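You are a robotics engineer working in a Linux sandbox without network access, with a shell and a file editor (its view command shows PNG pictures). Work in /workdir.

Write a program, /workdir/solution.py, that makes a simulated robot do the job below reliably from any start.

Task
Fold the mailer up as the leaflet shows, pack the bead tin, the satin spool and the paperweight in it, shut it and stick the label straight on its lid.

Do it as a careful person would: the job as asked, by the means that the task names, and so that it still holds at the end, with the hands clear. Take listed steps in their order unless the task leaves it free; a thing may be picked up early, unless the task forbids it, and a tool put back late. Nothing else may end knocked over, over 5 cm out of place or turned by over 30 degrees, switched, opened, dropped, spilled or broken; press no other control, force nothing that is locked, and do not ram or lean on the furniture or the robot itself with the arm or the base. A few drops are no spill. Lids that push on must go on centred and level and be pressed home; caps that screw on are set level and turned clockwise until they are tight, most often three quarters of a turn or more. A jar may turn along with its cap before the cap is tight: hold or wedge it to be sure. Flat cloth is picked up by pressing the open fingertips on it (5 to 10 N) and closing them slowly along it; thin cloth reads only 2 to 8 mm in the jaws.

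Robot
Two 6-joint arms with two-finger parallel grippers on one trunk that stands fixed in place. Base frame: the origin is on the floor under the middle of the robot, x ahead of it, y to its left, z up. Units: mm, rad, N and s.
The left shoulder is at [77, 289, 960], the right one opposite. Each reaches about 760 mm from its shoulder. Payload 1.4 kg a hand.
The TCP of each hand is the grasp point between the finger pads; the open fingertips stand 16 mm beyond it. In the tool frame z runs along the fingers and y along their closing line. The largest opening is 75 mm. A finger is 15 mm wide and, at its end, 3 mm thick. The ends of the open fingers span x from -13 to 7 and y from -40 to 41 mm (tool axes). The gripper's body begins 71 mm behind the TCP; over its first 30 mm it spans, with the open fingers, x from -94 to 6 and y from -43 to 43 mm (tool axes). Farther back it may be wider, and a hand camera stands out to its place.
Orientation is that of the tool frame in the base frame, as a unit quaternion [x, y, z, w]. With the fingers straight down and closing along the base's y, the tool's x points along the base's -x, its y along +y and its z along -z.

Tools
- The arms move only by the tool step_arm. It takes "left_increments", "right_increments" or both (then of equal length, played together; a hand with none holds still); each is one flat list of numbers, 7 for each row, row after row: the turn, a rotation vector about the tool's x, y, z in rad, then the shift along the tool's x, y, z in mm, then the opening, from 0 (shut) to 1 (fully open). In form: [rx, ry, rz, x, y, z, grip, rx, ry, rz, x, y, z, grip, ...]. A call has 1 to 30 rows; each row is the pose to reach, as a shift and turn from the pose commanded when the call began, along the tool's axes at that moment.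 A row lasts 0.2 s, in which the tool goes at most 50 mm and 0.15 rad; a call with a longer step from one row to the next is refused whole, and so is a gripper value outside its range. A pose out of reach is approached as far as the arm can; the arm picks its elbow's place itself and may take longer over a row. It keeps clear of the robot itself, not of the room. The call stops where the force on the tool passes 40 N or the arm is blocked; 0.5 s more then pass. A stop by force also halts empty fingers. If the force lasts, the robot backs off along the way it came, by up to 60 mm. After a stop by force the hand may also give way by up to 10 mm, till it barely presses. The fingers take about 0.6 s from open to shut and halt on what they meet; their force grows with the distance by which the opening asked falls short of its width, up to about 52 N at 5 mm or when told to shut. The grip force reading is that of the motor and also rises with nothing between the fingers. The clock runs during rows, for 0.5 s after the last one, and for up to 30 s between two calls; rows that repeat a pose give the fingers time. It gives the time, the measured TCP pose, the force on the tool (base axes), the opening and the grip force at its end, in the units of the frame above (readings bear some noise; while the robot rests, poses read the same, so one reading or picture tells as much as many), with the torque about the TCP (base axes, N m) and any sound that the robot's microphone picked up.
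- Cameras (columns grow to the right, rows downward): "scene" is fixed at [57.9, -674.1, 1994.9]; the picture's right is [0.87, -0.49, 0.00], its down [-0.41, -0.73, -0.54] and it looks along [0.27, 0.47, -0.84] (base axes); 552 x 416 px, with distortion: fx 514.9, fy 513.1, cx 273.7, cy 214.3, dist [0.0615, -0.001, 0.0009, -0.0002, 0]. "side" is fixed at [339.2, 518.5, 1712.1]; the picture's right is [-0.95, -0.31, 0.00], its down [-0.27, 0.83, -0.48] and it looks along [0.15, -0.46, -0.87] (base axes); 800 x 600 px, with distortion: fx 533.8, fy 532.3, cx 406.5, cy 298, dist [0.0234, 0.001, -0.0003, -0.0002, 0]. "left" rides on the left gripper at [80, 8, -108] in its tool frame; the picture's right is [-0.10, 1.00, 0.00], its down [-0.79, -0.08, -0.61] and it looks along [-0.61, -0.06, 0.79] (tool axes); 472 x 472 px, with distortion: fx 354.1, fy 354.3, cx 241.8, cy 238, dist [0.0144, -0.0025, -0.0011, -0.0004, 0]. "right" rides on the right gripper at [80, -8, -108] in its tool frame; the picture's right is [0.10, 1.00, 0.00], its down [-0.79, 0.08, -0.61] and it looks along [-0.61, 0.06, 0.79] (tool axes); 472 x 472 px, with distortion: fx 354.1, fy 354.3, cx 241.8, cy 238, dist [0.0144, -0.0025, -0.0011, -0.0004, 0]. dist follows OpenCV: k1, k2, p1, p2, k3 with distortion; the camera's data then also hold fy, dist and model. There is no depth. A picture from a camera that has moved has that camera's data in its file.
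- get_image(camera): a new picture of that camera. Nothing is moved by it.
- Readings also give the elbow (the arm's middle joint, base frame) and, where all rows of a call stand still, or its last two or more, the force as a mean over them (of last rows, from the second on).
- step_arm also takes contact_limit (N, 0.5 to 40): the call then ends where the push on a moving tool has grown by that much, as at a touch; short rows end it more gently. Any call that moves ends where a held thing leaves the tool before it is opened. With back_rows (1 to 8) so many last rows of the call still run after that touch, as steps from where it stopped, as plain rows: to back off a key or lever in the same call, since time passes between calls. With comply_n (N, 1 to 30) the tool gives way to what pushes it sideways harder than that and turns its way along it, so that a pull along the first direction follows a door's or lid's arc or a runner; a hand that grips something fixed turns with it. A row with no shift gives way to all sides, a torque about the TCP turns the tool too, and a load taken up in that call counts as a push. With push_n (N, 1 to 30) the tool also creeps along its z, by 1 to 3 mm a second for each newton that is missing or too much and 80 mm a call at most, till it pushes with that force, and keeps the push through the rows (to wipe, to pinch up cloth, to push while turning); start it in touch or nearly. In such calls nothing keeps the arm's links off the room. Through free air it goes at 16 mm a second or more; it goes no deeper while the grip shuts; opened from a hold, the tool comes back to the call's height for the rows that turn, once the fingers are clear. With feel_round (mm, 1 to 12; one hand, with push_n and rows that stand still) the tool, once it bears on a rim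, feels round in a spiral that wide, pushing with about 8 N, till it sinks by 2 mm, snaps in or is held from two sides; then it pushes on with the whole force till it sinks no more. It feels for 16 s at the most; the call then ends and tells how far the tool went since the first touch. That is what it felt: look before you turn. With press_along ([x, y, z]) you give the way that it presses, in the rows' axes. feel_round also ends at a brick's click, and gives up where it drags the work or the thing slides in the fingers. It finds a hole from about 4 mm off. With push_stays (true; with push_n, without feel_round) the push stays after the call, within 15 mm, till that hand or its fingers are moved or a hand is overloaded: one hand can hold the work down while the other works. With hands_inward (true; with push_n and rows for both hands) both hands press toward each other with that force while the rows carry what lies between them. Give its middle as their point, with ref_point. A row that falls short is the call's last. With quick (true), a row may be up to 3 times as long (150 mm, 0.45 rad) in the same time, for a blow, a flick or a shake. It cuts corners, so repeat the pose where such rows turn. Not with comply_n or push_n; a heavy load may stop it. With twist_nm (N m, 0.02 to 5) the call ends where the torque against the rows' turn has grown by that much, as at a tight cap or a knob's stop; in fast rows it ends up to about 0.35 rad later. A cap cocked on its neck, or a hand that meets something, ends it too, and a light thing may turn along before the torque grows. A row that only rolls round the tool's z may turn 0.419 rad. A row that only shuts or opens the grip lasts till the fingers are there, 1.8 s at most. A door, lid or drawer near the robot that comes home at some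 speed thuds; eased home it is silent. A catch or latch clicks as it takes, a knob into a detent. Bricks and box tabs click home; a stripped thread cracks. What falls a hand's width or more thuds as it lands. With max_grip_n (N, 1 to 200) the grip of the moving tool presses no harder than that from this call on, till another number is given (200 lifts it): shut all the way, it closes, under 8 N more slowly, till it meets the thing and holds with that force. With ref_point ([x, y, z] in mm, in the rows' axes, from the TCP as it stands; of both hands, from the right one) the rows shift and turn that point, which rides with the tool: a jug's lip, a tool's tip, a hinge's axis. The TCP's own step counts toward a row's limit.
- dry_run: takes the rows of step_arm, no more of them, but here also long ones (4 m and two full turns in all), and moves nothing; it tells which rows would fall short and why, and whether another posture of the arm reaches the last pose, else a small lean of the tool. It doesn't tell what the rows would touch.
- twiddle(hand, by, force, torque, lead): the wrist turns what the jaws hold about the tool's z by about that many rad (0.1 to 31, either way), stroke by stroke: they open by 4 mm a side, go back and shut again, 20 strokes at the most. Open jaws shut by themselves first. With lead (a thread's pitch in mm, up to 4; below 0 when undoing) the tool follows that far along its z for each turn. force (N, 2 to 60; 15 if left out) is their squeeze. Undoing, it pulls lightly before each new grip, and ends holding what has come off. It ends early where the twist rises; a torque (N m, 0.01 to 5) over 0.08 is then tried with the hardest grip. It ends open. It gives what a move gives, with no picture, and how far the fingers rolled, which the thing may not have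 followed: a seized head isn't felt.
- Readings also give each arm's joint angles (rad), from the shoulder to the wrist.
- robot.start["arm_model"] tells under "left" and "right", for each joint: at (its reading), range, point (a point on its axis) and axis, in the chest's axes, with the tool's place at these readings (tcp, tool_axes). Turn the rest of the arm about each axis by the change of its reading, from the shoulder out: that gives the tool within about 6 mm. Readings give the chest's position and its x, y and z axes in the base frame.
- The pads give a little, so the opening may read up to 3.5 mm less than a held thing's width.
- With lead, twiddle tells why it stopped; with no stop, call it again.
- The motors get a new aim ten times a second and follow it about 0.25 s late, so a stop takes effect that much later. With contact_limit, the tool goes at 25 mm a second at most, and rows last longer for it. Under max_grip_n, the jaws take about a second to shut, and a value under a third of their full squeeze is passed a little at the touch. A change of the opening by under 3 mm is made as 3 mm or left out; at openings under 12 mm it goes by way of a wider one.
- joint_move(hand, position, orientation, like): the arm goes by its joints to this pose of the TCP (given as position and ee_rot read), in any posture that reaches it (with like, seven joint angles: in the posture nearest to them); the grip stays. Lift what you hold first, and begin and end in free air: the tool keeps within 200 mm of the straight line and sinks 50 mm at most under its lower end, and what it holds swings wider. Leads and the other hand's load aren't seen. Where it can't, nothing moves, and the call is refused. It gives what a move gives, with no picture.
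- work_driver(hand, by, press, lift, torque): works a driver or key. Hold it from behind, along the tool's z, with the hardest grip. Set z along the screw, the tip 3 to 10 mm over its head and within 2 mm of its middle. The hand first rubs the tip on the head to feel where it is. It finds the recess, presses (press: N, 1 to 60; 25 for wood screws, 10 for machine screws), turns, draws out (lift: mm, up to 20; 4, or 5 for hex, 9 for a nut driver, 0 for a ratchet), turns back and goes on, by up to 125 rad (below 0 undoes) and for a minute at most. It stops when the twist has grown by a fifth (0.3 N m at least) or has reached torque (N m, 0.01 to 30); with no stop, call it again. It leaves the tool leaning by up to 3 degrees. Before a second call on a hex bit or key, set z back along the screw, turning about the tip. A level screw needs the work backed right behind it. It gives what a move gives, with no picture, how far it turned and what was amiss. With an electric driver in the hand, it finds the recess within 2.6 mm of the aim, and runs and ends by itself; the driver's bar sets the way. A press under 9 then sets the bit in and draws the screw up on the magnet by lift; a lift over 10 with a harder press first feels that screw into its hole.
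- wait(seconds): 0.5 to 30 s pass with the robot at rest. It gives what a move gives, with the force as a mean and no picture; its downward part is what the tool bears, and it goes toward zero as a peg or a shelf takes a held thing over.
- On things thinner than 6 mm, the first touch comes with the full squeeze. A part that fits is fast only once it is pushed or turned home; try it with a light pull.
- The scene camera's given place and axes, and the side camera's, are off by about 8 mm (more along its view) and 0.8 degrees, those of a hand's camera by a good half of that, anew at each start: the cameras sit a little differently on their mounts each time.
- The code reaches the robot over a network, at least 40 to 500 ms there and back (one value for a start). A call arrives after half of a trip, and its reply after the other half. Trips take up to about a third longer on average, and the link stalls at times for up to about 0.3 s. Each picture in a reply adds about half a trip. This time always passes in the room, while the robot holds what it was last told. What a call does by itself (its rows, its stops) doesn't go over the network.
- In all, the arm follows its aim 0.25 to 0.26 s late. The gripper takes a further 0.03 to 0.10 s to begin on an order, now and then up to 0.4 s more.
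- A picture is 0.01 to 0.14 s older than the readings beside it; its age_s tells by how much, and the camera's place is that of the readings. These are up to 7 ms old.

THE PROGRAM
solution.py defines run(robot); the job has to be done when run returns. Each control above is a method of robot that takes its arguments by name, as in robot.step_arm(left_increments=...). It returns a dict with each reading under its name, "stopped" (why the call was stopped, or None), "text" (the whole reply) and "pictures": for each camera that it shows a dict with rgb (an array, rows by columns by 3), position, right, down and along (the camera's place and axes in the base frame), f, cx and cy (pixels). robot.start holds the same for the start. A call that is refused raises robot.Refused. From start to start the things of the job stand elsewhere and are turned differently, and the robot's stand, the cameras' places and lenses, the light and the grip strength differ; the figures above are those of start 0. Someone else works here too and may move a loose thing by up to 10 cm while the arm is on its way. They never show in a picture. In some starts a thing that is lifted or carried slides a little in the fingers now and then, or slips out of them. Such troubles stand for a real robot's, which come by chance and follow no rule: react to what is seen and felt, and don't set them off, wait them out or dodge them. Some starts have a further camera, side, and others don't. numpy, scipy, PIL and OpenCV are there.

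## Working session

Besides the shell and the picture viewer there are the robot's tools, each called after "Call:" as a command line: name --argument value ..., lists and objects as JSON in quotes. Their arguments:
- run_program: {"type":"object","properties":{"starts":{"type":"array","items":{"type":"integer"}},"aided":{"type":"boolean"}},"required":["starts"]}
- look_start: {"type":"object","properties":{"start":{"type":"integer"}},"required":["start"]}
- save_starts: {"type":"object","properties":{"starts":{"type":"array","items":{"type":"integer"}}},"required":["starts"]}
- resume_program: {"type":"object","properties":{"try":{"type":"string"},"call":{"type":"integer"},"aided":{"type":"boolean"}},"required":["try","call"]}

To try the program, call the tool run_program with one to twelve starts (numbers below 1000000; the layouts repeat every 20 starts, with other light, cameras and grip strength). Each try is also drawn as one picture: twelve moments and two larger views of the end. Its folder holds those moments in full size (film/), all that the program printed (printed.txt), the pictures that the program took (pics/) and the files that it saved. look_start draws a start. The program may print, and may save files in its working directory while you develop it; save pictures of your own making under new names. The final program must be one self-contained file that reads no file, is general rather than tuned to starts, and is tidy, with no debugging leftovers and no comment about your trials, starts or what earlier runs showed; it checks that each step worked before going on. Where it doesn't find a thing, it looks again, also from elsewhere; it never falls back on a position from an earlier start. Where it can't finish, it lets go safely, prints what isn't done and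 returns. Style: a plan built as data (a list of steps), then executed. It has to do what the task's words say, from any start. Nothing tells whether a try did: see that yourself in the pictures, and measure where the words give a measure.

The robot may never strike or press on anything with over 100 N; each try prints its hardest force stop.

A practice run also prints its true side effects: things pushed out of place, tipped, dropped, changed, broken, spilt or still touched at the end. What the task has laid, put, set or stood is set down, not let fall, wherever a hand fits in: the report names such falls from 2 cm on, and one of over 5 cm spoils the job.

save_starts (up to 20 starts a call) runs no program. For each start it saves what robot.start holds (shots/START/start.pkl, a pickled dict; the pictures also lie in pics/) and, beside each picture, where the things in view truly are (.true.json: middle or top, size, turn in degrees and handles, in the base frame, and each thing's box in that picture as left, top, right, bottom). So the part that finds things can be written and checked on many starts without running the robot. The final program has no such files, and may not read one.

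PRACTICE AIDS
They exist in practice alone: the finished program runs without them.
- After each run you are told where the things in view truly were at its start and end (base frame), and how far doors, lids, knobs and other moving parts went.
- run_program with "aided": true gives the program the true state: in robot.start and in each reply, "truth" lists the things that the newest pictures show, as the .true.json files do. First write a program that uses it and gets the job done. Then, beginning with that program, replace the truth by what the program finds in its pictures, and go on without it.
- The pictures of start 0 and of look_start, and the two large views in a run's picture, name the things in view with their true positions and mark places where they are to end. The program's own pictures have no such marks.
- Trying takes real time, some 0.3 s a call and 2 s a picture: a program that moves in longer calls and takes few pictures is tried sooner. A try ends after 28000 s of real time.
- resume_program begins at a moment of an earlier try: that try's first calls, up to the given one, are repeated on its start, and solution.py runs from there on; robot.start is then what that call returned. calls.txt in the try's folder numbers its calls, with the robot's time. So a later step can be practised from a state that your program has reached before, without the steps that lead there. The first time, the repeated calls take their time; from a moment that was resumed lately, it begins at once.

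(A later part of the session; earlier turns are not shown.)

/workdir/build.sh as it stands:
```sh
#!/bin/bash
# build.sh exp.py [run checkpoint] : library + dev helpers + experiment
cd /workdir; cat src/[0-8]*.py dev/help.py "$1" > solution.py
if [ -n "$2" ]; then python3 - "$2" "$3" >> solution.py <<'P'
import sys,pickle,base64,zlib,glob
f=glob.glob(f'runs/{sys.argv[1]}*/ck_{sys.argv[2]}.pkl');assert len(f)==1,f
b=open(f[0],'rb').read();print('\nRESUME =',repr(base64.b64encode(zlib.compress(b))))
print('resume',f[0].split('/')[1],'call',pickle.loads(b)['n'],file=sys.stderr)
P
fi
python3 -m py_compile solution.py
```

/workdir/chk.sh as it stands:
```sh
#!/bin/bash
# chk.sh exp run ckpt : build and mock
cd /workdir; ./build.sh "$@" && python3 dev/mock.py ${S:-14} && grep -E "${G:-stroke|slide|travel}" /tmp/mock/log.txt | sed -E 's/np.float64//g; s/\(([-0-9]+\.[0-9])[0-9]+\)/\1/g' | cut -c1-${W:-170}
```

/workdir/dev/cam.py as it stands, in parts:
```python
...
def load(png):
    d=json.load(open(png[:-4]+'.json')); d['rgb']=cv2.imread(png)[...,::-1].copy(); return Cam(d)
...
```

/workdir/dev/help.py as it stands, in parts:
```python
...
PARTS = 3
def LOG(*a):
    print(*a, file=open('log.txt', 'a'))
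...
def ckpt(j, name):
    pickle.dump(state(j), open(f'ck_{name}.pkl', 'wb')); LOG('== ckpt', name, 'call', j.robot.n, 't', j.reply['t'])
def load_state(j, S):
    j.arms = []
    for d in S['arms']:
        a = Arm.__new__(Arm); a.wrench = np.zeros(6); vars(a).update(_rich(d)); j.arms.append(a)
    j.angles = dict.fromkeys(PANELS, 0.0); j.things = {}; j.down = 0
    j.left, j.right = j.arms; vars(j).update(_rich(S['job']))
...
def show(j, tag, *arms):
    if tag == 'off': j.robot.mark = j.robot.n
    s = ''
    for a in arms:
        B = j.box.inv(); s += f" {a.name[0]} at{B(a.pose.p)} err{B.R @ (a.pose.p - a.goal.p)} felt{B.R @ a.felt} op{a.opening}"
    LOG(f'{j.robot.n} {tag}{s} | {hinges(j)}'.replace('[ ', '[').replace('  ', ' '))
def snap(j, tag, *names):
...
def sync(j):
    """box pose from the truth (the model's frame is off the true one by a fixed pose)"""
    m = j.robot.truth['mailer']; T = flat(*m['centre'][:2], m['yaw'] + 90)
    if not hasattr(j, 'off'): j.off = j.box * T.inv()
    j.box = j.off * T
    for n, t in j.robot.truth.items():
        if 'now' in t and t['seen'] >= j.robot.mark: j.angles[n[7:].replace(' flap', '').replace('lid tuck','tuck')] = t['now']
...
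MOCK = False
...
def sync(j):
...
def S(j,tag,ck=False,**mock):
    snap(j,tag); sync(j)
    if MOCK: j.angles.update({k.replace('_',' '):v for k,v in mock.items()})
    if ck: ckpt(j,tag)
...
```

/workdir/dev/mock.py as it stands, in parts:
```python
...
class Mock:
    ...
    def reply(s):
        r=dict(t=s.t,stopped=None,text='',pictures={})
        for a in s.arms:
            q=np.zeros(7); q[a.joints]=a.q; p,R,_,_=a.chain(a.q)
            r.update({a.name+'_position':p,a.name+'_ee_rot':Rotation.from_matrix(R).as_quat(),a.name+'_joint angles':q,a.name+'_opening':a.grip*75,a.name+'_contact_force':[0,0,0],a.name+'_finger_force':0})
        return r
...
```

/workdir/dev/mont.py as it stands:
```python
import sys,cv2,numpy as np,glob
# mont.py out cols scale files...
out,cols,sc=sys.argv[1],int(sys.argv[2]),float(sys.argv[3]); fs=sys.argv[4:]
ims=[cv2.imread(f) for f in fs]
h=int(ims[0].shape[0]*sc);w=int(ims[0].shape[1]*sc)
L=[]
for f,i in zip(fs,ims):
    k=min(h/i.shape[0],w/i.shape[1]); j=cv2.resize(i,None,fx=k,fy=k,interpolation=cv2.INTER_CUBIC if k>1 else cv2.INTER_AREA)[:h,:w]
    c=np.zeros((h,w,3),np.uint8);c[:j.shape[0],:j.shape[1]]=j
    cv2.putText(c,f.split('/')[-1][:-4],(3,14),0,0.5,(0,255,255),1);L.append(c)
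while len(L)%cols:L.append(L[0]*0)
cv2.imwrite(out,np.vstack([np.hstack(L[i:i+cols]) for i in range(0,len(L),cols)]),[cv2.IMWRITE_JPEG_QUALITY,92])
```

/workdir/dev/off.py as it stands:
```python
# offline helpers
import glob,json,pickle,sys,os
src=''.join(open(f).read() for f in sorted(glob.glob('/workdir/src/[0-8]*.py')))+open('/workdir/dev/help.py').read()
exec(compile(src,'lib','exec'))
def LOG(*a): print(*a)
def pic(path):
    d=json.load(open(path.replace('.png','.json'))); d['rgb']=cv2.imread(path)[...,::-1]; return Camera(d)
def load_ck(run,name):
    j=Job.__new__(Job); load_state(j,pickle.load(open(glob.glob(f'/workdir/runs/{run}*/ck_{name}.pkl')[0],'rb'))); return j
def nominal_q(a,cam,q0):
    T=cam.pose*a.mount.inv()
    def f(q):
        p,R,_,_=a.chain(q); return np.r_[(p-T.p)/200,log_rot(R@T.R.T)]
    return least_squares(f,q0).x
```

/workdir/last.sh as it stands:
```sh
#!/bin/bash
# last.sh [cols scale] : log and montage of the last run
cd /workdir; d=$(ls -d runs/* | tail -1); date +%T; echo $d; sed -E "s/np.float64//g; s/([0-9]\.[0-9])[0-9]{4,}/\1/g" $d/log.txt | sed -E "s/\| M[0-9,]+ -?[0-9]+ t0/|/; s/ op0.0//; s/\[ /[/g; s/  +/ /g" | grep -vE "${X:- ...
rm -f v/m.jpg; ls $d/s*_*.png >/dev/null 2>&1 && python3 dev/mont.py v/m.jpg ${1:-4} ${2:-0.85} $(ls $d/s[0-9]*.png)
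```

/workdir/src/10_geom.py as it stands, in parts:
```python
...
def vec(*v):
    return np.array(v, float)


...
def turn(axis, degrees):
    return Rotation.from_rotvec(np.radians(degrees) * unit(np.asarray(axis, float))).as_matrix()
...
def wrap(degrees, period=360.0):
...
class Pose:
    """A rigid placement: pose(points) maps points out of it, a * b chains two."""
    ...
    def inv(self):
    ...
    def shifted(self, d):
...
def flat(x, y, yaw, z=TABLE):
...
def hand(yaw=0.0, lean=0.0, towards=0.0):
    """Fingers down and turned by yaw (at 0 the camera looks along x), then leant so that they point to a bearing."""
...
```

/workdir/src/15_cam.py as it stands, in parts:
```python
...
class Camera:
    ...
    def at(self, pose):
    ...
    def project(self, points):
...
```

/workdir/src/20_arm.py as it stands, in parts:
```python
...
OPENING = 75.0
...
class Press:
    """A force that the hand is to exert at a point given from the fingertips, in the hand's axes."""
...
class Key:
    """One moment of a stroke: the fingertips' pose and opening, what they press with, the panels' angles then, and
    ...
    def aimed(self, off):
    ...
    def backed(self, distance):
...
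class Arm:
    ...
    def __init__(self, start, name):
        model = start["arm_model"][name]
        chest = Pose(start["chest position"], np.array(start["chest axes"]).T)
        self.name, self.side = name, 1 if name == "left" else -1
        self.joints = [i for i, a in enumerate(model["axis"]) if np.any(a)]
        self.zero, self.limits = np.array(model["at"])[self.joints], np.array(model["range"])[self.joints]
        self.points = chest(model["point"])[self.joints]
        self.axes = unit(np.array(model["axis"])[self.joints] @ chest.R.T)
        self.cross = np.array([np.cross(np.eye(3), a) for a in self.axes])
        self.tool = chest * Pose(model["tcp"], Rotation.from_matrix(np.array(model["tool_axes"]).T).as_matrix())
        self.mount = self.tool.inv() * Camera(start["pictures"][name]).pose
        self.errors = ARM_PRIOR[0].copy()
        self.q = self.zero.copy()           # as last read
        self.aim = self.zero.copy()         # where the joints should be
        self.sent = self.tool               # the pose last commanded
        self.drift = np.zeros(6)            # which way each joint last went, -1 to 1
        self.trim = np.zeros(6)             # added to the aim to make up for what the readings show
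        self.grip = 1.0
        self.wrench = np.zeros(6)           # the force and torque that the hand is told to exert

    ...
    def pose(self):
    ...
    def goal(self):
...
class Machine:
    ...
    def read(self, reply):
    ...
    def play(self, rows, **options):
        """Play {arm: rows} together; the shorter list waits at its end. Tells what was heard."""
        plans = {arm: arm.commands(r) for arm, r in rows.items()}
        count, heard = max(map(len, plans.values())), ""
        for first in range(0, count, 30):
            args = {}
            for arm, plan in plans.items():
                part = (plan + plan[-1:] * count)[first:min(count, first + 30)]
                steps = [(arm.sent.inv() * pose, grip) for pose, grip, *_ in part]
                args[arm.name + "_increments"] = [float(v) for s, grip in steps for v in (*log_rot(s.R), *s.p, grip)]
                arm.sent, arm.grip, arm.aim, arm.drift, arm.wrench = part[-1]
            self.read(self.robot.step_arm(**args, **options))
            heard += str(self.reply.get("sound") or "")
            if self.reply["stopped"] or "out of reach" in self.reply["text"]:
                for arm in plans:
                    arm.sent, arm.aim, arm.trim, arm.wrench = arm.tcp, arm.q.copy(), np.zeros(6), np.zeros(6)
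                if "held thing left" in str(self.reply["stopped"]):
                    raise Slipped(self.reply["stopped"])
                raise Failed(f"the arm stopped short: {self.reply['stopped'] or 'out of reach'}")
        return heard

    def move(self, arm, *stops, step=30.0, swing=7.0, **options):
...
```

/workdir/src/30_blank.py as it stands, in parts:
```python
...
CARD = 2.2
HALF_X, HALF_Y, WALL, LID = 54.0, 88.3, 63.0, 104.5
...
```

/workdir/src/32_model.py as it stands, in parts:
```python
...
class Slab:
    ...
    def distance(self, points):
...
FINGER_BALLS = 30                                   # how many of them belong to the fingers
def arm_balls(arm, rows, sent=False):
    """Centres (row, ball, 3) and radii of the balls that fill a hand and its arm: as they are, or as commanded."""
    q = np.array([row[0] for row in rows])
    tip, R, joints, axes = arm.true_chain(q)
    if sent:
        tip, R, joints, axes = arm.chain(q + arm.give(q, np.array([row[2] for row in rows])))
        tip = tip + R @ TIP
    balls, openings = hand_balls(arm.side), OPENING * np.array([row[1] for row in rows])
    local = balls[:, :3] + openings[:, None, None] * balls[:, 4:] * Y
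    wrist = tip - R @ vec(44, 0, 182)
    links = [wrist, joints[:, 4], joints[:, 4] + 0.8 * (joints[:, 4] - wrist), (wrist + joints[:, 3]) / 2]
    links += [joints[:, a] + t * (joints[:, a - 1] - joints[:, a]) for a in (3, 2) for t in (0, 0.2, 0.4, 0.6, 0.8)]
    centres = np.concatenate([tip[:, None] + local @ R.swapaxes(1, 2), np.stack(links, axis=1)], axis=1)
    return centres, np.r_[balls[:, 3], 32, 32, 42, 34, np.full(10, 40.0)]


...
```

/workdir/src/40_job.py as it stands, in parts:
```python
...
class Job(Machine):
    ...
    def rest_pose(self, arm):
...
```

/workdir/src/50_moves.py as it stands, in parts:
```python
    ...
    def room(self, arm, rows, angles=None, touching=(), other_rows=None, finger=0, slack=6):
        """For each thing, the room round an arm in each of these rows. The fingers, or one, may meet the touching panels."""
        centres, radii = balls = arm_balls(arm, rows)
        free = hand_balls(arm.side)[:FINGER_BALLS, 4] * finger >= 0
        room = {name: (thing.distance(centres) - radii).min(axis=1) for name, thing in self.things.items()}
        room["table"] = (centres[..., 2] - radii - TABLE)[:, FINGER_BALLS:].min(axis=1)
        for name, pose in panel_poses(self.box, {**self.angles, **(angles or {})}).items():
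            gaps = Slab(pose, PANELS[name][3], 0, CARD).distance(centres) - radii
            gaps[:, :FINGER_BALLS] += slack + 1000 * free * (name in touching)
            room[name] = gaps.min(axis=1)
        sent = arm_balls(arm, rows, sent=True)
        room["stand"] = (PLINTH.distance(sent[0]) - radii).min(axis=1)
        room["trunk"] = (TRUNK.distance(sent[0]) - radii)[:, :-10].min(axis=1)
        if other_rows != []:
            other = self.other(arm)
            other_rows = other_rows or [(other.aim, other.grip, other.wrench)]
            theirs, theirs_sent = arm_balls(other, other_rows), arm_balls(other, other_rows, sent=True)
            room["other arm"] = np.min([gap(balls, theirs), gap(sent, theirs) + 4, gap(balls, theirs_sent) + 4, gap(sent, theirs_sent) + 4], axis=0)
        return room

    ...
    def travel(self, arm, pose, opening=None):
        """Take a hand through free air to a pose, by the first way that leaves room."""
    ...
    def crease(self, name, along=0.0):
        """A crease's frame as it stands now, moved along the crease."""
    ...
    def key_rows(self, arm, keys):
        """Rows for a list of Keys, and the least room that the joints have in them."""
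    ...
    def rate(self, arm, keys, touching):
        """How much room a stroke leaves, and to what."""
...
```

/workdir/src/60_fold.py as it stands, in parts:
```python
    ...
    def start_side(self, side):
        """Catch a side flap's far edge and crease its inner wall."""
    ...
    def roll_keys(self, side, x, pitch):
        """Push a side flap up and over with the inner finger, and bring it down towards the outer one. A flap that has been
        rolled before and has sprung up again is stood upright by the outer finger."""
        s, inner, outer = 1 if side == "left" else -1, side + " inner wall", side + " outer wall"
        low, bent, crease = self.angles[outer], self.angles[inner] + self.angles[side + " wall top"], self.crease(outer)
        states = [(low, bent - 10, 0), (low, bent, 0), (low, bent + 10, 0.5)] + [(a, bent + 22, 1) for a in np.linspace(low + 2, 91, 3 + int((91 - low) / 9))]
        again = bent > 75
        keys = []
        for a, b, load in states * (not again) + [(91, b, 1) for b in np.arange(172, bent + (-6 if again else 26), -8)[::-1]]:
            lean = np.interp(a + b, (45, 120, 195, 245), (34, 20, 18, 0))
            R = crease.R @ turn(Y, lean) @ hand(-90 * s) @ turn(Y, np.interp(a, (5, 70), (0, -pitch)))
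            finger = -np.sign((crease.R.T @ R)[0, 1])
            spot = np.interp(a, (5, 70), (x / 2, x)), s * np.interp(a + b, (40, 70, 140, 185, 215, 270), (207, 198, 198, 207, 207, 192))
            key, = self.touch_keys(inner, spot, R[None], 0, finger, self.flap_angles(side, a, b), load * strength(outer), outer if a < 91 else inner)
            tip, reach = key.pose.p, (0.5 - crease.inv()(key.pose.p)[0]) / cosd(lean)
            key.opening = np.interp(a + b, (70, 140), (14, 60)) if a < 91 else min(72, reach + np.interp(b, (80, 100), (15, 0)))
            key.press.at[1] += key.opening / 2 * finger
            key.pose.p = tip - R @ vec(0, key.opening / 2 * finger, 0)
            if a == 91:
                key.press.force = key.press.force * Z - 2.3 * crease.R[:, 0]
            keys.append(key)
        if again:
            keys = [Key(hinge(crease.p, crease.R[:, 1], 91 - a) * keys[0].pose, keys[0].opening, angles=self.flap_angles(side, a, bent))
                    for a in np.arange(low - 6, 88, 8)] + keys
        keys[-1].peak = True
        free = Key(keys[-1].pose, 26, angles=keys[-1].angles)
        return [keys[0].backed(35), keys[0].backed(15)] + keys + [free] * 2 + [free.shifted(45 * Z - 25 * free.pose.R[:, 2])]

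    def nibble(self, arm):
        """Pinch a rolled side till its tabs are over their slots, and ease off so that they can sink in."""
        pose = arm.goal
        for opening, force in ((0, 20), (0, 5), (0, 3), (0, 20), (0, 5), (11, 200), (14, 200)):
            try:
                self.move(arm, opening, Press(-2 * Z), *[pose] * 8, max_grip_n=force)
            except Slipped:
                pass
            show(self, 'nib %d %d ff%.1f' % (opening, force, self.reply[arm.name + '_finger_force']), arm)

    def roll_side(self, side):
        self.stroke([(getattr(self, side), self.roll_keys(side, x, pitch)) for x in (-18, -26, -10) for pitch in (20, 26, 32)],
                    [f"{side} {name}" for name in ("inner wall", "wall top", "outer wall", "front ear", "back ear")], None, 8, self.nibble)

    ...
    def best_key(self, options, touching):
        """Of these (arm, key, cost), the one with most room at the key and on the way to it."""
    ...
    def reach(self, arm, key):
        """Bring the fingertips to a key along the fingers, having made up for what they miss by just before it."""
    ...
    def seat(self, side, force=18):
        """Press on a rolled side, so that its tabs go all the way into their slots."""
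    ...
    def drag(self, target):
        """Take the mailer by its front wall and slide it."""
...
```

```bash
cd /workdir; N=100 X='^ pin |push|lag|slide|snap|best_key|stroke' W=200 ./last.sh 3 0.85
```

```text
04:59:59
runs/070_start14
344 0 0 ff52.5 r at[-26.6 -84.3 31.3] err[-0.4 0.1 -0.1] felt[0.1 0.2 -0.3] op8.5 | Rfe=89.5 Riw=111.8 Row=90.0 Rwt=68.2 Lfe=86.2 fw=86.1 Rbe=89.5 Lbe=85.7 bw=85.9
345 0 10 ff53.1 r at[-25.9 -81.9 32. ] err[0.2 2.4 0.5] felt[0. -0.1 -10.5] op8.5 | 
346 8.5 10 ff29.1 r at[-35.4 -85. 14.5] err[-9.2 -0.7 -17. ] felt[-1.4 -1.9 -2.7] op8.7 | Riw=107.1 Rwt=73.1
347 8.5 16 ff29.5 r at[-35.1 -84.5 14.6] err[-8.9 -0.2 -16.8] felt[-1.6 -2.1 -9. ] op8.7 | 
348 8.5 16 ff28.8 r at[-35.2 -84.6 14.6] err[-9. -0.3 -16.8] felt[-1.6 -2.1 -8.9] op8.7 | 
349 8.5 22 ff28.5 r at[-35.2 -84.3 14.9] err[-9.1 0. -16.6] felt[-1.9 -2.4 -15.2] op8.7 | 
350 8.5 22 ff29.2 r at[-35.2 -84.3 14.9] err[-9.1 0. -16.6] felt[-1.9 -2.4 -15.2] op8.7 | 
351 8.5 0 ff28.8 r at[-34.8 -90.4 17.7] err[-8.6 -6.1 -13.8] felt[-0.6 -0.5 5.5] op8.7 | M382,103,743 5 t1 
352 11 0 ff0.3 r at[-30.8 -87. 25.7] err[-4.7 -2.7 -5.8] felt[-0.4 -0.4 2.4] op10.8 | Riw=103.5 Rwt=75.7
353 14 0 ff0.0 r at[-30.3 -86.7 26.9] err[-4.1 -2.4 -4.6] felt[-0.4 -0.3 2. ] op13.8 | 
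354 up r at[-33.8 -86.2 98.4] err[0.7 -1.5 -1.6] felt[-0.2 -0.1 0.7] op25.8 | 
358 off r at[-121.1 -530.6 216.7] err[0.7 0.8 -3.3] felt[-0.1 0. 2.4] op25.8 l at[-46.3 324.6 220.5] err[0.6 -0.7 0.5] felt[0. -0.1 -0.8] op21.6 | 
 state fw=86 bw=85? Lfe=86 Lbe=86 Rfe=88? Rbe=89? Row=90? Rwt=80? Riw=100?
== ckpt locked call 359 t 1022.8
```

```bash
cd /workdir; python3 - <<'E'
p='src/60_fold.py'; s=open(p).read()
a=s.index('    def nibble('); b=s.index('    def roll_side(')
s=s[:a]+'''    def nibble(self, arm):
        """Pinch a rolled side till its tabs are over their slots, wipe down it, and ease off so that they can sink in."""
        for opening, force, count in ((0.0, 0, 12), (0.0, 8, 4), (8.5, 8, 10), (8.5, 0, 3), (11.0, 0, 7), (14.0, 0, 6)):
            try:
                self.move(arm, opening, Press(-force * Z), *[arm.goal if force else Pose(arm.pose.p, arm.goal.R)] * count)
            except Slipped:
                pass
            show(self, 'nib %d %d ff%.1f' % (opening, force, self.reply[arm.name + '_finger_force']), arm)

'''+s[b:]
s=s.replace('''        free = Key(keys[-1].pose, 26, angles=keys[-1].angles)
        return [keys[0].backed(35), keys[0].backed(15)] + keys + [free] * 2 + [free.shifted(45 * Z - 25 * free.pose.R[:, 2])]''','''        free = Key(keys[-1].pose.shifted(-2 * crease.R[:, 0] * -1), 26, angles=keys[-1].angles)
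        return [keys[0].backed(35), keys[0].backed(15)] + keys + [free, free.shifted(45 * Z - 25 * free.pose.R[:, 2])]'''.replace("-2 * crease.R[:, 0] * -1","3 * crease.R[:, 0]"))
open(p,'w').write(s)
E
cat > dev/e5.py <<'E'
def experiment(j):
    global PARTS; PARTS=4
    j.seat('right'); S(j,'seated',1)
    j.drag(j.off*flat(390,-5,0)); S(j,'dragged',1)
    j.start_side('left'); S(j,'lstart',1,left_wall_top=27,left_inner_wall=4)
    j.roll_side('left'); S(j,'lroll',1,left_wall_top=80,left_inner_wall=100,left_outer_wall=90)
    if j.angles['left outer wall']<80: return
    j.seat('left'); S(j,'lseated',1)
E
G='push|stroke|travel|best_key' W=150 ./chk.sh dev/e5.py 070 locked
```

```text
mock t 164 ok
  best_key 18.0 left [  0.  -82.   66.2] [-0.  1.  0.  1.  0.  0.  0.  0. -1.]
  best_key 18.0 left [-56.9  -0.   42. ] [ 0.   1.   0.   1.  -0.   0.1  0.1  0.  -1. ]
  stroke ['left inner wall'] (3.9, 0) (3.9, 'left lid wing') [(4, 'left lid wing', 0), (3, 'left lid wing', 2), (2, 'left lid wing', 1)]
  stroke ['left inner wall', 'left wall top', 'left outer wall', 'left front ear', 'left back ear'] (13.5, 3) (17.6, 'front wall') [(20, 'front wall',
  best_key 15.6 left [ 0.  82.  66.2] [-0.   1.   0.   1.   0.   0.2  0.2  0.  -1. ]resume 070_start14 call 359
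```

Call:
resume_program --try "070_start14" --call 359 --aided true

```text
start 14: the program ran to its end; ended at 1213 s after 77 calls; force stops 0; side effects: none; picture: runs/071_start14/film.png
truly, at the start (base frame, mm): mailer middle [356.0, 108.0, 741.0], turned -88.0 degrees; bead tin middle [399.0, -214.0, 758.0], turned -74.0 degrees; mailer inside top [360.0, 108.0, 743.0], turned -88.0 degrees; satin spool middle [312.0, -230.0, 758.0], turned -74.0 degrees; paperweight middle [482.0, -185.0, 758.0], turned -68.0 degrees; label middle [371.0, 424.0, 815.0], turned -107.0 degrees; mailer left outer wall middle [352.0, 228.0, 741.0], turned to -0.0 degrees (shut 90.0, open 0.0); mailer left wall top middle [350.0, 263.0, 741.0], turned to 0.0 degrees (shut 90.0, open 0.0); mailer left front ear middle [268.0, 213.0, 741.0], turned to -0.0 degrees (shut 90.0, open 0.0); mailer left back ear middle [436.0, 220.0, 741.0], turned to 0.0 degrees (shut 90.0, open 0.0); mailer front wall middle [271.0, 105.0, 741.0], turned to 0.0 degrees (shut 90.0, open 0.0); mailer left inner wall middle [349.0, 297.0, 741.0], turned to 0.0 degrees (shut 90.0, open 0.0); mailer back wall middle [442.0, 111.0, 741.0], turned to -0.0 degrees (shut 90.0, open 0.0); mailer left lid wing middle [522.0, 215.0, 741.0], turned to 0.0 degrees (shut 90.0, open 0.0); mailer lid middle [526.0, 115.0, 741.0], turned to -0.0 degrees (shut 90.0, open 0.0); mailer right outer wall middle [361.0, -12.0, 741.0], turned to -0.0 degrees (shut 90.0, open 0.0)
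truly, at the end (base frame, mm): mailer middle [386.0, -3.0, 741.0], turned -90.0 degrees; bead tin middle [399.0, -214.0, 758.0], turned -74.0 degrees; mailer inside top [390.0, -3.0, 743.0], turned -90.0 degrees; satin spool middle [312.0, -230.0, 758.0], turned -74.0 degrees; paperweight middle [482.0, -185.0, 758.0], turned -68.0 degrees; label middle [371.0, 424.0, 815.0], turned -107.0 degrees; label feeder middle [408.0, 412.0, 777.0], turned -107.0 degrees; order picking board middle [398.0, -209.0, 744.0], turned -74.0 degrees; mailer right lid wing middle [442.0, -103.0, 857.0], turned to 0.7 degrees (shut 90.0, open 0.0); mailer left lid wing middle [441.0, 97.0, 857.0], turned to 0.0 degrees (shut 90.0, open 0.0); mailer right wall top middle [386.0, -88.0, 805.0], turned to 89.2 degrees (shut 90.0, open 0.0); mailer right outer wall middle [386.0, -92.0, 773.0], turned to 89.6 degrees (shut 90.0, open 0.0); mailer right inner wall middle [386.0, -85.0, 774.0], turned to 90.1 degrees (shut 90.0, open 0.0); mailer left front ear middle [355.0, 82.0, 772.0], turned to 89.5 degrees (shut 90.0, open 0.0); mailer right back ear middle [416.0, -88.0, 772.0], turned to 89.5 degrees (shut 90.0, open 0.0); mailer left outer wall middle [385.0, 85.0, 773.0], turned to 89.6 degrees (shut 90.0, open 0.0)
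truly, parts that move: mailer left outer wall turns from 90 (shut) to 0 (open) degrees: -0 at the start, -0 to 90.4 on the way, 89.6 at the end; mailer left wall top turns from 90 (shut) to 0 (open) degrees: 0 at the start, -0.8 to 99.5 on the way, 89.2 at the end; mailer left front ear turns from 90 (shut) to 0 (open) degrees: -0 at the start, -0 to 90 on the way, 89.5 at the end; mailer left back ear turns from 90 (shut) to 0 (open) degrees: 0 at the start, 0 to 90 on the way, 89.5 at the end; mailer front wall turns from 90 (shut) to 0 (open) degrees: 0 at the start, 0 to 89.3 on the way, 89.3 at the end; mailer left inner wall turns from 90 (shut) to 0 (open) degrees: 0 at the start, 0 to 106.8 on the way, 90.2 at the end; mailer back wall turns from 90 (shut) to 0 (open) degrees: -0 at the start, -0 to 89.4 on the way, 89.4 at the end; mailer left lid wing turns from 90 (shut) to 0 (open) degrees: 0 at the start, 0 to 0.1 on the way, 0 at the end
```

```bash
cd /workdir; N=100 X='^ pin |push|lag|slide|snap|best_key|stroke' W=200 ./last.sh 3 0.85
```

```text
05:05:20
runs/071_start14
362 seat l at[0. -82. 67.] err[-1. 1.1 -0.2] felt[0.3 -0.1 0. ] | Lfe=86.2 fw=86.0 Rwt=77.7 Riw=101.5 Row=89.6 Rfe=89.5 Rbe=89.5 bw=85.7
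 call 363 ['heard: click, click'] None
363 seat6 l at[0.2 -82.4 67.4] err[-0.8 0.7 0.2] felt[0.3 0. -6.4] | fw=88.2 Rwt=81.1 Riw=98.1 bw=88.0
364 seat12 l at[0.4 -81.3 67.5] err[-0.6 1.8 0.3] felt[0.1 0.1 -11.6] | Rwt=88.4 Riw=92.0
365 seat18 l at[0.8 -81.2 68. ] err[-0.2 1.9 0.8] felt[0.1 0.3 -18.4] | Rwt=90.4 Riw=90.0
366 seat18 l at[0.9 -81.3 68. ] err[-0.1 1.8 0.8] felt[0.1 0.3 -18.4] | 
367 off | Rwt=89.4
 state fw=88 bw=88 Lfe=86 Lbe=86 Rfe=90 Rbe=90 Row=90 Rwt=89 Riw=90
== ckpt seated call 369 t 1048.6
373 pinched l at[-56.9 -0.1 40.7] err[-0.9 0.6 -2.6] felt[-0.2 -0.1 0.1] op2.5 | M381,107,743 5 t1 
374 dragged l at[-60.3 -105.3 40.8] err[-2.7 2.7 -2.5] felt[0.1 -0. 0.7] op2.5 | M388,-4,743 0 t1 
 state fw=88 bw=88 Lfe=86 Lbe=86 Rfe=90 Rbe=90 Row=90 Rwt=89 Riw=90
== ckpt dragged call 377 t 1070.8
380 pin r at[14.8 -34.5 3.5] err[-0.2 5.5 0.5] felt[0.2 -0.4 -16.5] | M387,-4,741 0 t0 
382 caught l at[9.6 204.6 25.2] err[-2.4 1.1 0.5] felt[0.5 -7.1 -1.8] op25.1 | M387,-4,741 0 t0 Liw=7.1 Lwt=7.4 Low=3.3
383 [35] l at[9.8 199.8 37.3] err[-2.2 3.2 -0.6] felt[0.4 -6. -1.8] op25.1 | M387,-4,741 0 t0 Liw=11.4 Lwt=11.8 Low=4.7
386 [77] l at[10. 161. 66.7] err[-6.7 7.1 3.9] felt[1.4 -4.4 -4.7] op24.8 | M387,-4,741 0 t0 Liw=15.0 Lwt=57.2
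387 [77] l at[10.4 159.8 67. ] err[-7.7 6.5 7. ] felt[1.7 -4.4 -6.2] op24.8 | M387,-4,741 0 t0 Lwt=58.3
388 off | M387,-4,741 0 t0 Liw=1.2 Lwt=27.8
 state fw=88 bw=88 Lfe=86 Lbe=86 Lwt=28 Rfe=90 Rbe=90 Row=90 Rwt=89 Riw=90
== ckpt lstart call 392 t 1114.3
396 pin r at[-55.5 -41.4 43.7] err[1.5 3.1 0.2] felt[-0.2 -1.1 -6.8] op2.5 | M388,-4,744 0 t2 
398 [0, 10] l at[-5.2 225.6 5.4] err[-0.2 8.7 9.3] felt[1.5 -4.7 -6.4] op13.8 | M388,-4,744 0 t2 
402 [39, 26] l at[-6.5 155.6 81.3] err[0.6 -0.1 -0.6] felt[-0.2 -1.2 0.7] op27.1 | M388,-4,744 0 t3 Liw=7.9 Lwt=50.6 Low=34.4
406 [91, 30] l at[-10.8 75.2 82.3] err[0.7 -2. -1.4] felt[-1.3 -0.2 -0. ] op56.8 | M388,-4,744 0 t3 Liw=9.0 Lwt=55.9 Lfe=90.0 Low=90.4 Lbe=90.0
410 [91, 62] l at[-10.2 65.3 40.1] err[-1.4 1.2 0.9] felt[1.3 -2.9 -4.4] op50.1 | M388,-4,743 0 t2 Liw=21.2 Lwt=99.5
413 [91, 86] l at[-9.7 78.7 29.3] err[-0.9 -1.5 2.1] felt[0.9 -2.1 -1.8] op17.5 | M388,-4,743 0 t1 Liw=87.5 Lwt=79.4 fw=87.3
414 nib 0 0 ff53.2 l at[-9. 83.9 30.2] err[0.7 5.2 0.9] felt[0.4 -0.9 -1.2] op8.5 | M388,-4,743 0 t1 Liw=106.8 Lwt=73.4
415 nib 0 8 ff53.0 l at[-7.4 84. 31.8] err[2.3 5.3 2.5] felt[0.5 -1.2 -9.8] op8.5 | M388,-4,743 0 t1 
 call 416 ['heard: click, click'] None
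416 nib 8 8 ff30.4 l at[-17.9 85.1 15.3] err[-8.2 6.4 -14. ] felt[-1. 0.3 -2.1] op8.7 | M388,-3,743 0 t1 Liw=100.2 Lwt=80.2
417 nib 8 0 ff30.3 l at[-19.9 85.5 15.5] err[-2. 0.4 0.1] felt[1.1 -0.2 -1.3] op8.7 | M388,-3,744 0 t3 fw=89.1
418 nib 11 0 ff0.2 l at[-21.4 86.7 12.6] err[-1.5 1.2 -2.9] felt[-0.6 0.4 2.1] op10.8 | M388,-3,744 0 t3 
419 nib 14 0 ff0.1 l at[-21.6 87.1 11.5] err[-0.2 0.4 -1.1] felt[-0.4 0.3 1.4] op13.8 | M388,-3,745 0 t3 Liw=98.6
420 off | M388,-3,745 0 t3 
 state fw=89 bw=89 Lfe=90 Lbe=86? Low=90 Lwt=81 Liw=99 Rfe=90 Rbe=90 Row=90 Rwt=89 Riw=90
== ckpt lroll call 425 t 1186.3
428 seat r at[-0.1 82.7 66.4] err[-1.4 2.3 0.1] felt[-0.2 -0.5 0.6] | M386,-3,741 0 t0 bw=89.3
429 seat6 r at[-0.2 83.7 66.3] err[-1.4 3.3 0.1] felt[-0.2 -0.6 -5.1] | M386,-3,741 0 t0 
430 seat12 r at[0.1 83.6 65.9] err[-1.2 3.3 -0.4] felt[-0.1 -0.5 -11.9] | M386,-3,741 0 t0 Liw=92.9 Lwt=87.5
431 seat18 r at[0.7 84.2 65.8] err[-0.6 3.8 -0.5] felt[-0.4 -0.8 -17.4] | M386,-3,741 0 t0 Liw=90.2 Lwt=90.3
432 seat18 r at[0.7 84.2 65.8] err[-0.6 3.8 -0.5] felt[-0.4 -0.8 -17.4] | M386,-3,741 0 t0 
433 off | M386,-3,741 0 t0 Lwt=89.2
 state fw=89 bw=89 Lfe=90 Lbe=90 Low=90 Lwt=89 Liw=90 Rfe=90 Rbe=90 Row=90 Rwt=89 Riw=90
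== ckpt lseated call 436 t 1213.0
```

```bash
cd /workdir; python3 - <<'E'
import pickle
s=pickle.load(open('shots/14/start.pkl','rb')); print([k for k in s])
E
python3 - <<'E'
import json
for t in json.load(open('/workdir/shots/14/pics/000_scene.true.json'))if True else []:
    print(t)
E
ls shots/14 shots/14/pics
```

```text
['stopped', 'text', 't', 'left_position', 'left_ee_rot', 'left_contact_force', 'left_wrist_torque', 'left_opening', 'left_finger_force', 'left_joint angles', 'left_elbow', 'right_position', 'right_ee_rot', 'right_contact_force', 'right_wrist_torque', 'right_opening', 'right_finger_force', 'right_joint angles', 'right_elbow', 'chest position', 'chest axes', 'pictures', 'arm_model']
time_s
things
shots/14:
pics
start.pkl

shots/14/pics:
000_left.json
000_left.png
000_left.true.json
000_right.json
000_right.png
000_right.true.json
000_scene.json
000_scene.png
000_scene.true.json
000_side.json
000_side.png
000_side.true.json
```

```bash
cd /workdir; python3 - <<'E'
import json
for t in json.load(open('/workdir/shots/14/pics/000_scene.true.json'))['things']:
    if not t['name'].startswith('mailer ') or 'inside' in t['name']: print(t)
E
sed -i 's/self.reply.get("sound") or ""/self.reply["text"].partition("heard:")[2].split("\\n")[0]/' src/20_arm.py; grep -n "heard" src/20_arm.py; ls v | head -80
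```

```text
{'name': 'mailer', 'centre': [356.0, 108.0, 741.0], 'size': [176.0, 108.0, 3.0], 'yaw': -88.0, 'tilt': 0, 'foot_top_z': [740.0, 743.0], 'box': [219, 239, 275, 303]}
{'name': 'bead tin', 'centre': [399.0, -214.0, 758.0], 'size': [48.0, 48.0, 18.0], 'yaw': -74.0, 'tilt': 0, 'foot_top_z': [749.0, 767.0], 'box': [325, 179, 343, 196]}
{'name': 'mailer inside', 'top': [360.0, 108.0, 743.0], 'size': [132.0, 81.0], 'yaw': -88.0}
{'name': 'satin spool', 'centre': [312.0, -230.0, 758.0], 'size': [50.0, 50.0, 18.0], 'yaw': -74.0, 'tilt': 0, 'foot_top_z': [749.0, 767.0], 'box': [354, 191, 374, 209]}
{'name': 'paperweight', 'centre': [482.0, -185.0, 758.0], 'size': [48.0, 48.0, 18.0], 'yaw': -68.0, 'tilt': 0, 'foot_top_z': [749.0, 767.0]}
{'name': 'label', 'centre': [371.0, 424.0, 815.0], 'size': [60.0, 90.0, 0.0], 'yaw': -107.0, 'tilt': 0, 'foot_top_z': [814.0, 816.0], 'box': [124, 306, 168, 353]}
221:        """Play {arm: rows} together; the shorter list waits at its end. Tells what was heard."""
223:        count, heard = max(map(len, plans.values())), ""
232:            heard += str(self.reply["text"].partition("heard:")[2].split("\n")[0])
239:        return heard
cal14.pkl
cal_005_start1.pkl
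cal_005_start14.pkl
lay.jpg
m.jpg
o1
o1.png
o2
o2.png
o3.png
o4.png
o5.png
o6.png
o7.png
o8.png
o9.png
ova0.jpg
ova12.jpg
ovb0.jpg
ovb12.jpg
t.jpg
```

```bash
cd /workdir; python3 - <<'E'
p='src/20_arm.py'; s=open(p).read()
s=s.replace('''        self.wrench = np.zeros(6)           # the force''','''        self.load = 0.0                     # the radius of what the fingers carry
        self.wrench = np.zeros(6)           # the force''')
open(p,'w').write(s)
p='src/32_model.py'; s=open(p).read()
s=s.replace('''    links = [wrist, joints[:, 4],''','''    links = [tip - R @ vec(0, 0, 5 if arm.load else 100), wrist, joints[:, 4],''').replace("np.r_[balls[:, 3], 32, 32, 42, 34,","np.r_[balls[:, 3], arm.load, 32, 32, 42, 34,")
open(p,'w').write(s)
p='src/50_moves.py'; s=open(p).read()
s=s.replace('''        room = {name: (thing.distance(centres) - radii).min(axis=1) for name, thing in self.things.items()}
''','''        room = {name: (thing.distance(centres) - radii)[:, FINGER_BALLS * (name in touching):].min(axis=1) for name, thing in self.things.items()}
''')
open(p,'w').write(s)
p='dev/help.py'; s=open(p).read()
s=s.replace("a.wrench = np.zeros(6); vars(a)","a.wrench = np.zeros(6); a.load = 0.0; vars(a)")
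s+='''
def true_items(j):
    T = j.robot.truth
    if MOCK: T = {t['name']: t for t in __import__('json').load(open('/workdir/shots/14/pics/000_scene.true.json'))['things']}
    j.items = {n: j.off * flat(*T[n]['centre'][:2], T[n]['yaw'], T[n]['foot_top_z'][1]) for n in ('bead tin', 'satin spool', 'paperweight', 'label') if n in T}
def items_in_box(j):
    T = j.robot.truth
    if not MOCK: LOG('  items', [(n, j.box.inv()(j.off(T[n]['centre'])), T[n]['yaw'], T[n]['tilt']) for n in ('bead tin', 'satin spool', 'paperweight', 'label') if n in j.robot.fresh])
'''
open(p,'w').write(s)
E
cat > src/70_pack.py <<'E'

    # ------------------------------------------------------------ packing

    def pack(self, name, y, layer):
        """Take a thing from the board and set it down in the mailer."""
        item, square = self.items[name], name == "paperweight"
        places = [(arm, Key(self.box * Pose((-2, y, CARD + 18 * layer + 5), hand(yaw)), 56), 0) for arm in self.arms[::-1] for yaw in (-90, 90)]
        arm, place = self.best_key([p for p in places if p[0] is self.right], ["floor"])
        picks = [(arm, Key(Pose(item.p - 13 * Z, hand(yaw)), OPENING), abs(yaw - place.pose.yaw % 360 + 180) / 60)
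                 for yaw in wrap(item.yaw + np.arange(0, 360, 90 if square else 15))]
        pick = self.reach(arm, self.best_key(picks, ["board"])[1]); show(self, 'at', arm)
        self.move(arm, 0.0, *[pick.pose] * 7, max_grip_n=20); show(self, 'grip', arm); width = arm.opening
        arm.load = 28.0
        self.move(arm, pick.backed(70).pose, step=12); show(self, 'up', arm)
        over = self.box * Pose((-15, y, WALL + 28), self.box.R.T @ place.pose.R)
        self.travel(arm, over)
        place = Key(place.pose, 0)
        self.move(arm, place.backed(62).pose, place.backed(12).pose, place.backed(12).pose, step=8); show(self, 'over', arm)
        place = place.aimed(place.backed(12).pose.p - arm.pose.p)
        self.move(arm, place.pose, place.pose.shifted(-3 * Z), place.pose.shifted(-3 * Z), step=3); show(self, 'down', arm)
        arm.load = 0.0
        self.move(arm, width + 9, *[arm.goal] * 3, place.backed(62).pose, over, step=10, max_grip_n=200); show(self, 'out', arm)
        self.travel(arm, self.rest_pose(arm))
E
cat > dev/e5.py <<'E'
def experiment(j):
    snap(j,'p','scene'); true_items(j)
    for n,y,l in (('paperweight',34,0),('satin spool',-34,0),('bead tin',34,1)):
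        j.pack(n,y,l); snap(j,n.split()[-1],'scene'); sync(j); items_in_box(j)
    ckpt(j,'packed')
E
G='push|stroke|travel|best_key' W=150 ./chk.sh dev/e5.py 071 lseated
```

```text
EXC
mock t 32 Traceback (most recent call last):
  File "solution.py", line 1381, in run
  File "solution.py", line 1444, in experiment
  File "solution.py", line 1281, in pack
  File "solution.py", line 1236, in best_key
Failed: there is no room at the floor


  best_key 2.2 right [-2.  34.   7.2] [-0. -1.  0. -1.  0.  0.  0.  0. -1.]
  best_key 15.3 right [  96. -182.   14.] [-0.9 -0.4  0.  -0.4  0.9  0.   0.   0.  -1. ]
  best_key -34.7 right [ -2.  -34.    7.2] [-0. -1.  0. -1.  0.  0.  0.  0. -1.]
  File "solution.py", line 1236, in best_keyresume 071_start14 call 436
```

```bash
cd /workdir; cat > /tmp/t2.py <<'E'
exec(open('/workdir/dev/off.py').read())
j=load_ck('071','lseated')
for arm in j.arms:
  for y in (34,-34):
    for yaw in (-90,90):
        k=Key(j.box*Pose((-2,y,7.2),hand(yaw)),56)
        rows,jo=j.key_rows(arm,[k,k.backed(45)])
        r=j.room(arm,rows,touching=['floor'])
        print(arm.name,y,yaw,jo.round(2),np.degrees(rows[0][0]).round(),sorted((round(g.min()),n) for n,g in r.items())[:4])
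E
python3 /tmp/t2.py
```

```text
left 34 -90 [0.6 0.5] [ 42.  54.  76.  55.  88. -44.] [(-37, 'tuck'), (-22, 'right lid wing'), (-20, 'lid'), (7, 'front wall')]
left 34 90 [-0.2 -0.2] [ 32.  44.  96.  45.  88. 127.] [(-43, 'tuck'), (-21, 'lid'), (-5, 'left lid wing'), (2, 'left inner wall')]
left -34 -90 [0.4 0.2] [ 47.  67.  50.  67.  88. -38.] [(2, 'right inner wall'), (2, 'right wall top'), (3, 'right lid wing'), (6, 'lid')]
left -34 90 [-0.3 -0.3] [ 40.  52.  81.  52.  88. 134.] [(-38, 'tuck'), (-21, 'lid'), (-2, 'right lid wing'), (7, 'front wall')]
right 34 -90 [-0.3 -0.3] [ 42.  46.  90.  41.  88. 134.] [(-37, 'tuck'), (-20, 'lid'), (-3, 'left lid wing'), (7, 'front wall')]
right 34 90 [0.6 0.5] [ 49.  61.  62.  54.  88. -38.] [(2, 'left inner wall'), (2, 'left wall top'), (4, 'left lid wing'), (6, 'left back ear')]
right -34 -90 [-0.1 -0.1] [ 34.  39. 104.  34.  88. 127.] [(-42, 'tuck'), (-21, 'lid'), (-3, 'right lid wing'), (2, 'right inner wall')]
right -34 90 [0.8 0.7] [ 43.  49.  85.  43.  88. -44.] [(-35, 'tuck'), (-21, 'left lid wing'), (-20, 'lid'), (7, 'front wall')]
```

```bash
cd /workdir; cat >> /tmp/t2.py <<'E'
arm=j.right
for y in (34,-34):
    k=Key(j.box*Pose((-2,y,7.2),hand(90)),56); rows,jo=j.key_rows(arm,[k]); c,r=arm_balls(arm,rows)
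    print(np.c_[j.box.inv()(c[0]),r][42:54].round())
E
python3 /tmp/t2.py | tail -24
```

```text
[[ -2.  78. 127.  30.]
 [ -2.  78. 157.  30.]
 [  6. -54. 138.  21.]
 [  3. -21. 125.  14.]
 [ -2.  14. 117.  16.]
 [ -2.  34. 107.   0.]
 [ -2.  78. 189.  32.]
 [ 23. 108. 190.  32.]
 [ 44. 132. 190.  42.]
 [ -2.  78. 226.  34.]
 [ -2.  78. 264.  40.]
 [-33.  41. 280.  40.]]
[[  -2.   10.  127.   30.]
 [  -2.   10.  157.   30.]
 [   6. -122.  138.   21.]
 [   3.  -89.  125.   14.]
 [  -2.  -54.  117.   16.]
 [  -2.  -34.  107.    0.]
 [  -2.   10.  189.   32.]
 [  26.   37.  190.   32.]
 [  49.   59.  190.   42.]
 [  -2.   10.  226.   34.]
 [  -2.   10.  264.   40.]
 [ -33.  -21.  289.   40.]]
```

```bash
cd /workdir; ls runs/071_start14/pics | grep -v json | tr '\n' ' '; cat > /tmp/t3.py <<'E'
exec(open('/workdir/dev/off.py').read())
j=load_ck('071','lseated')
f=sorted(glob.glob('/workdir/runs/071_start14/pics/*_side.png'))[-1]
c=pic(f).at(j.fixed['side']); K=3
im=cv2.resize(c.rgb[...,::-1].copy(),None,fx=K,fy=K,interpolation=cv2.INTER_CUBIC); raw=im.copy()
out=[]
for arm in j.arms:
    cs,r=arm_balls(arm,[(arm.q,arm.grip,np.zeros(6))])
    for p,rr in list(zip(cs[0],r))[FINGER_BALLS:]:
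        uv=c.project(p)*K+1; d=np.linalg.norm(p-c.pose.p)
        cv2.circle(im,tuple(int(v) for v in uv),int(rr*c.focal[0]/d*K),(0,255,0),1)
    u,v=(c.project(cs[0][49])*K).astype(int)
    out.append(np.vstack([cv2.getRectSubPix(x,(560,480),(float(u),float(v))) for x in (raw,im)]))
cv2.imwrite('/workdir/v/t.jpg',np.hstack(out))
E
python3 /tmp/t3.py
```

```text
428_side.png 439_side.png 447_side.png 463_side.png 497_side.png 509_side.png 
```

View /workdir/v/t.jpg

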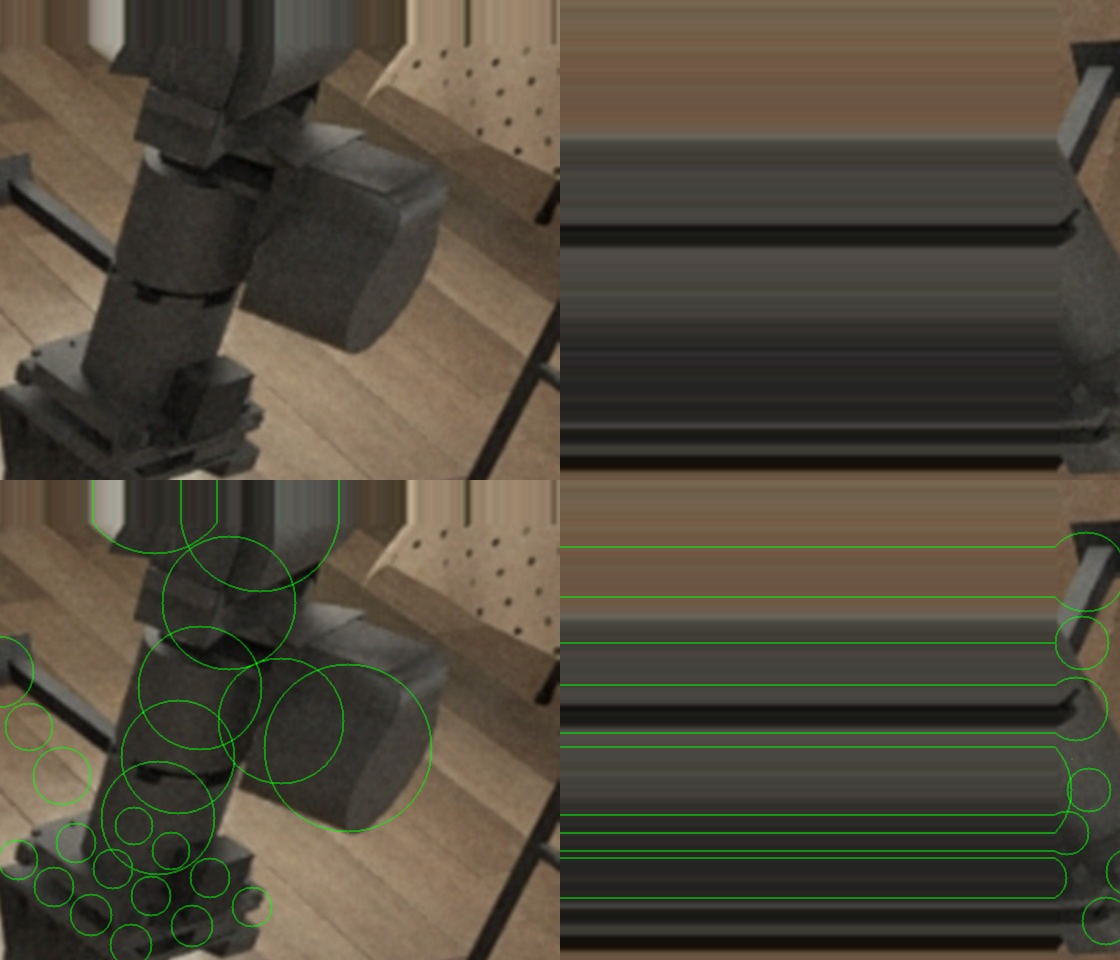

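```bash
cd /workdir; cat > dev/e5.py <<'E'
def experiment(j):
    j.drag(j.off*flat(360,80,-30)); snap(j,'p','scene'); sync(j); true_items(j)
    for n,y,l in (('paperweight',30,0),('satin spool',-36,0),('bead tin',30,1)):
        j.pack(n,y,l); snap(j,n.split()[-1],'scene'); sync(j); items_in_box(j)
    ckpt(j,'packed')
E
G='push|stroke|travel|best_key' W=150 ./chk.sh dev/e5.py 071 lseated
```

```text
EXC
mock t 22 Traceback (most recent call last):
  File "solution.py", line 1381, in run
  File "solution.py", line 1444, in experiment
  File "solution.py", line 1281, in pack
  File "solution.py", line 1236, in best_key
Failed: there is no room at the floor


  best_key 18.0 left [-56.9  -0.   42. ] [ 0.   1.   0.   1.  -0.   0.1  0.1  0.  -1. ]
  best_key -98.3 right [-2.  30.   7.2] [-0.  1.  0.  1.  0.  0.  0.  0. -1.]
  File "solution.py", line 1236, in best_keyresume 071_start14 call 436
```

```bash
cd /workdir; python3 - <<'E'
p='src/70_pack.py'; s=open(p).read()
a=s.index("        item, square")
s=s[:a]+'''        item, arm, tilt = self.items[name], self.right, turn(Y, -18)
        place = Key(self.box * Pose((-2, y, CARD + 18 * layer + 6), hand(90) @ tilt), 0)
        picks = [(arm, Key(Pose(item.p - 12 * Z, hand(yaw) @ tilt), OPENING), abs(yaw - 90 - self.box.yaw) / 60)
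                 for yaw in wrap(item.yaw + np.arange(0, 360, 90 if name == "paperweight" else 15))]
        LOG('  place', self.rate(arm, [Key(place.pose.shifted(u * Z), 56) for u in (0, 30, 60)], ["floor"]))
        pick = self.reach(arm, self.best_key(picks, ["board"])[1]); show(self, 'at', arm)
        self.move(arm, 0.0, *[pick.pose] * 7, max_grip_n=20); show(self, 'grip', arm); width = arm.opening
        arm.load = 28.0
        self.move(arm, pick.pose.shifted(70 * Z), step=12); show(self, 'up', arm)
        over = place.pose.shifted(self.box.R @ vec(-10, 0, 82 - 18 * layer))
        self.travel(arm, over)
        near = place.pose.shifted(12 * Z)
        self.move(arm, place.pose.shifted((64 - 18 * layer) * Z), near, near, step=8); show(self, 'over', arm)
        down = place.pose.shifted(near.p - arm.pose.p)
        self.move(arm, down, down.shifted(-3 * Z), down.shifted(-3 * Z), step=3); show(self, 'down', arm)
        arm.load = 0.0
        self.move(arm, width + 9, *[arm.goal] * 3, down.shifted((64 - 18 * layer) * Z), over, step=10, max_grip_n=200); show(self, 'out', arm)
        self.travel(arm, self.rest_pose(arm))
'''
open(p,'w').write(s)
E
sed -i 's/flat(360,80,-30)/flat(360,70,-28)/; s/30,0),(/33,0),(/; s/30,1)/33,1)/; s/-36,0/-33,0/' dev/e5.py
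G='push|stroke|travel|best_key|place' W=150 ./chk.sh dev/e5.py 071 lseated
```

```text
mock t 109 ok
  best_key 18.0 left [-56.9  -0.   42. ] [ 0.   1.   0.   1.  -0.   0.1  0.1  0.  -1. ]
  place (6.1, 'lid')
  best_key 17.3 right [ 237.2 -164.9   15. ] [-0.6 -0.7 -0.3 -0.8  0.6  0.   0.2  0.2 -1. ]
   travel right -10 right lid wing
  place (3.4, 'tuck')
  best_key 18.0 right [ 108.2 -284.5   15. ] [-0.  -1.  -0.3 -1.   0.   0.   0.   0.3 -1. ]
  place (6.5, 'lid')
  best_key 18.0 right [ 177.5 -229.5   15. ] [-0.  -1.  -0.3 -1.   0.   0.   0.   0.3 -1. ]resume 071_start14 call 436
```

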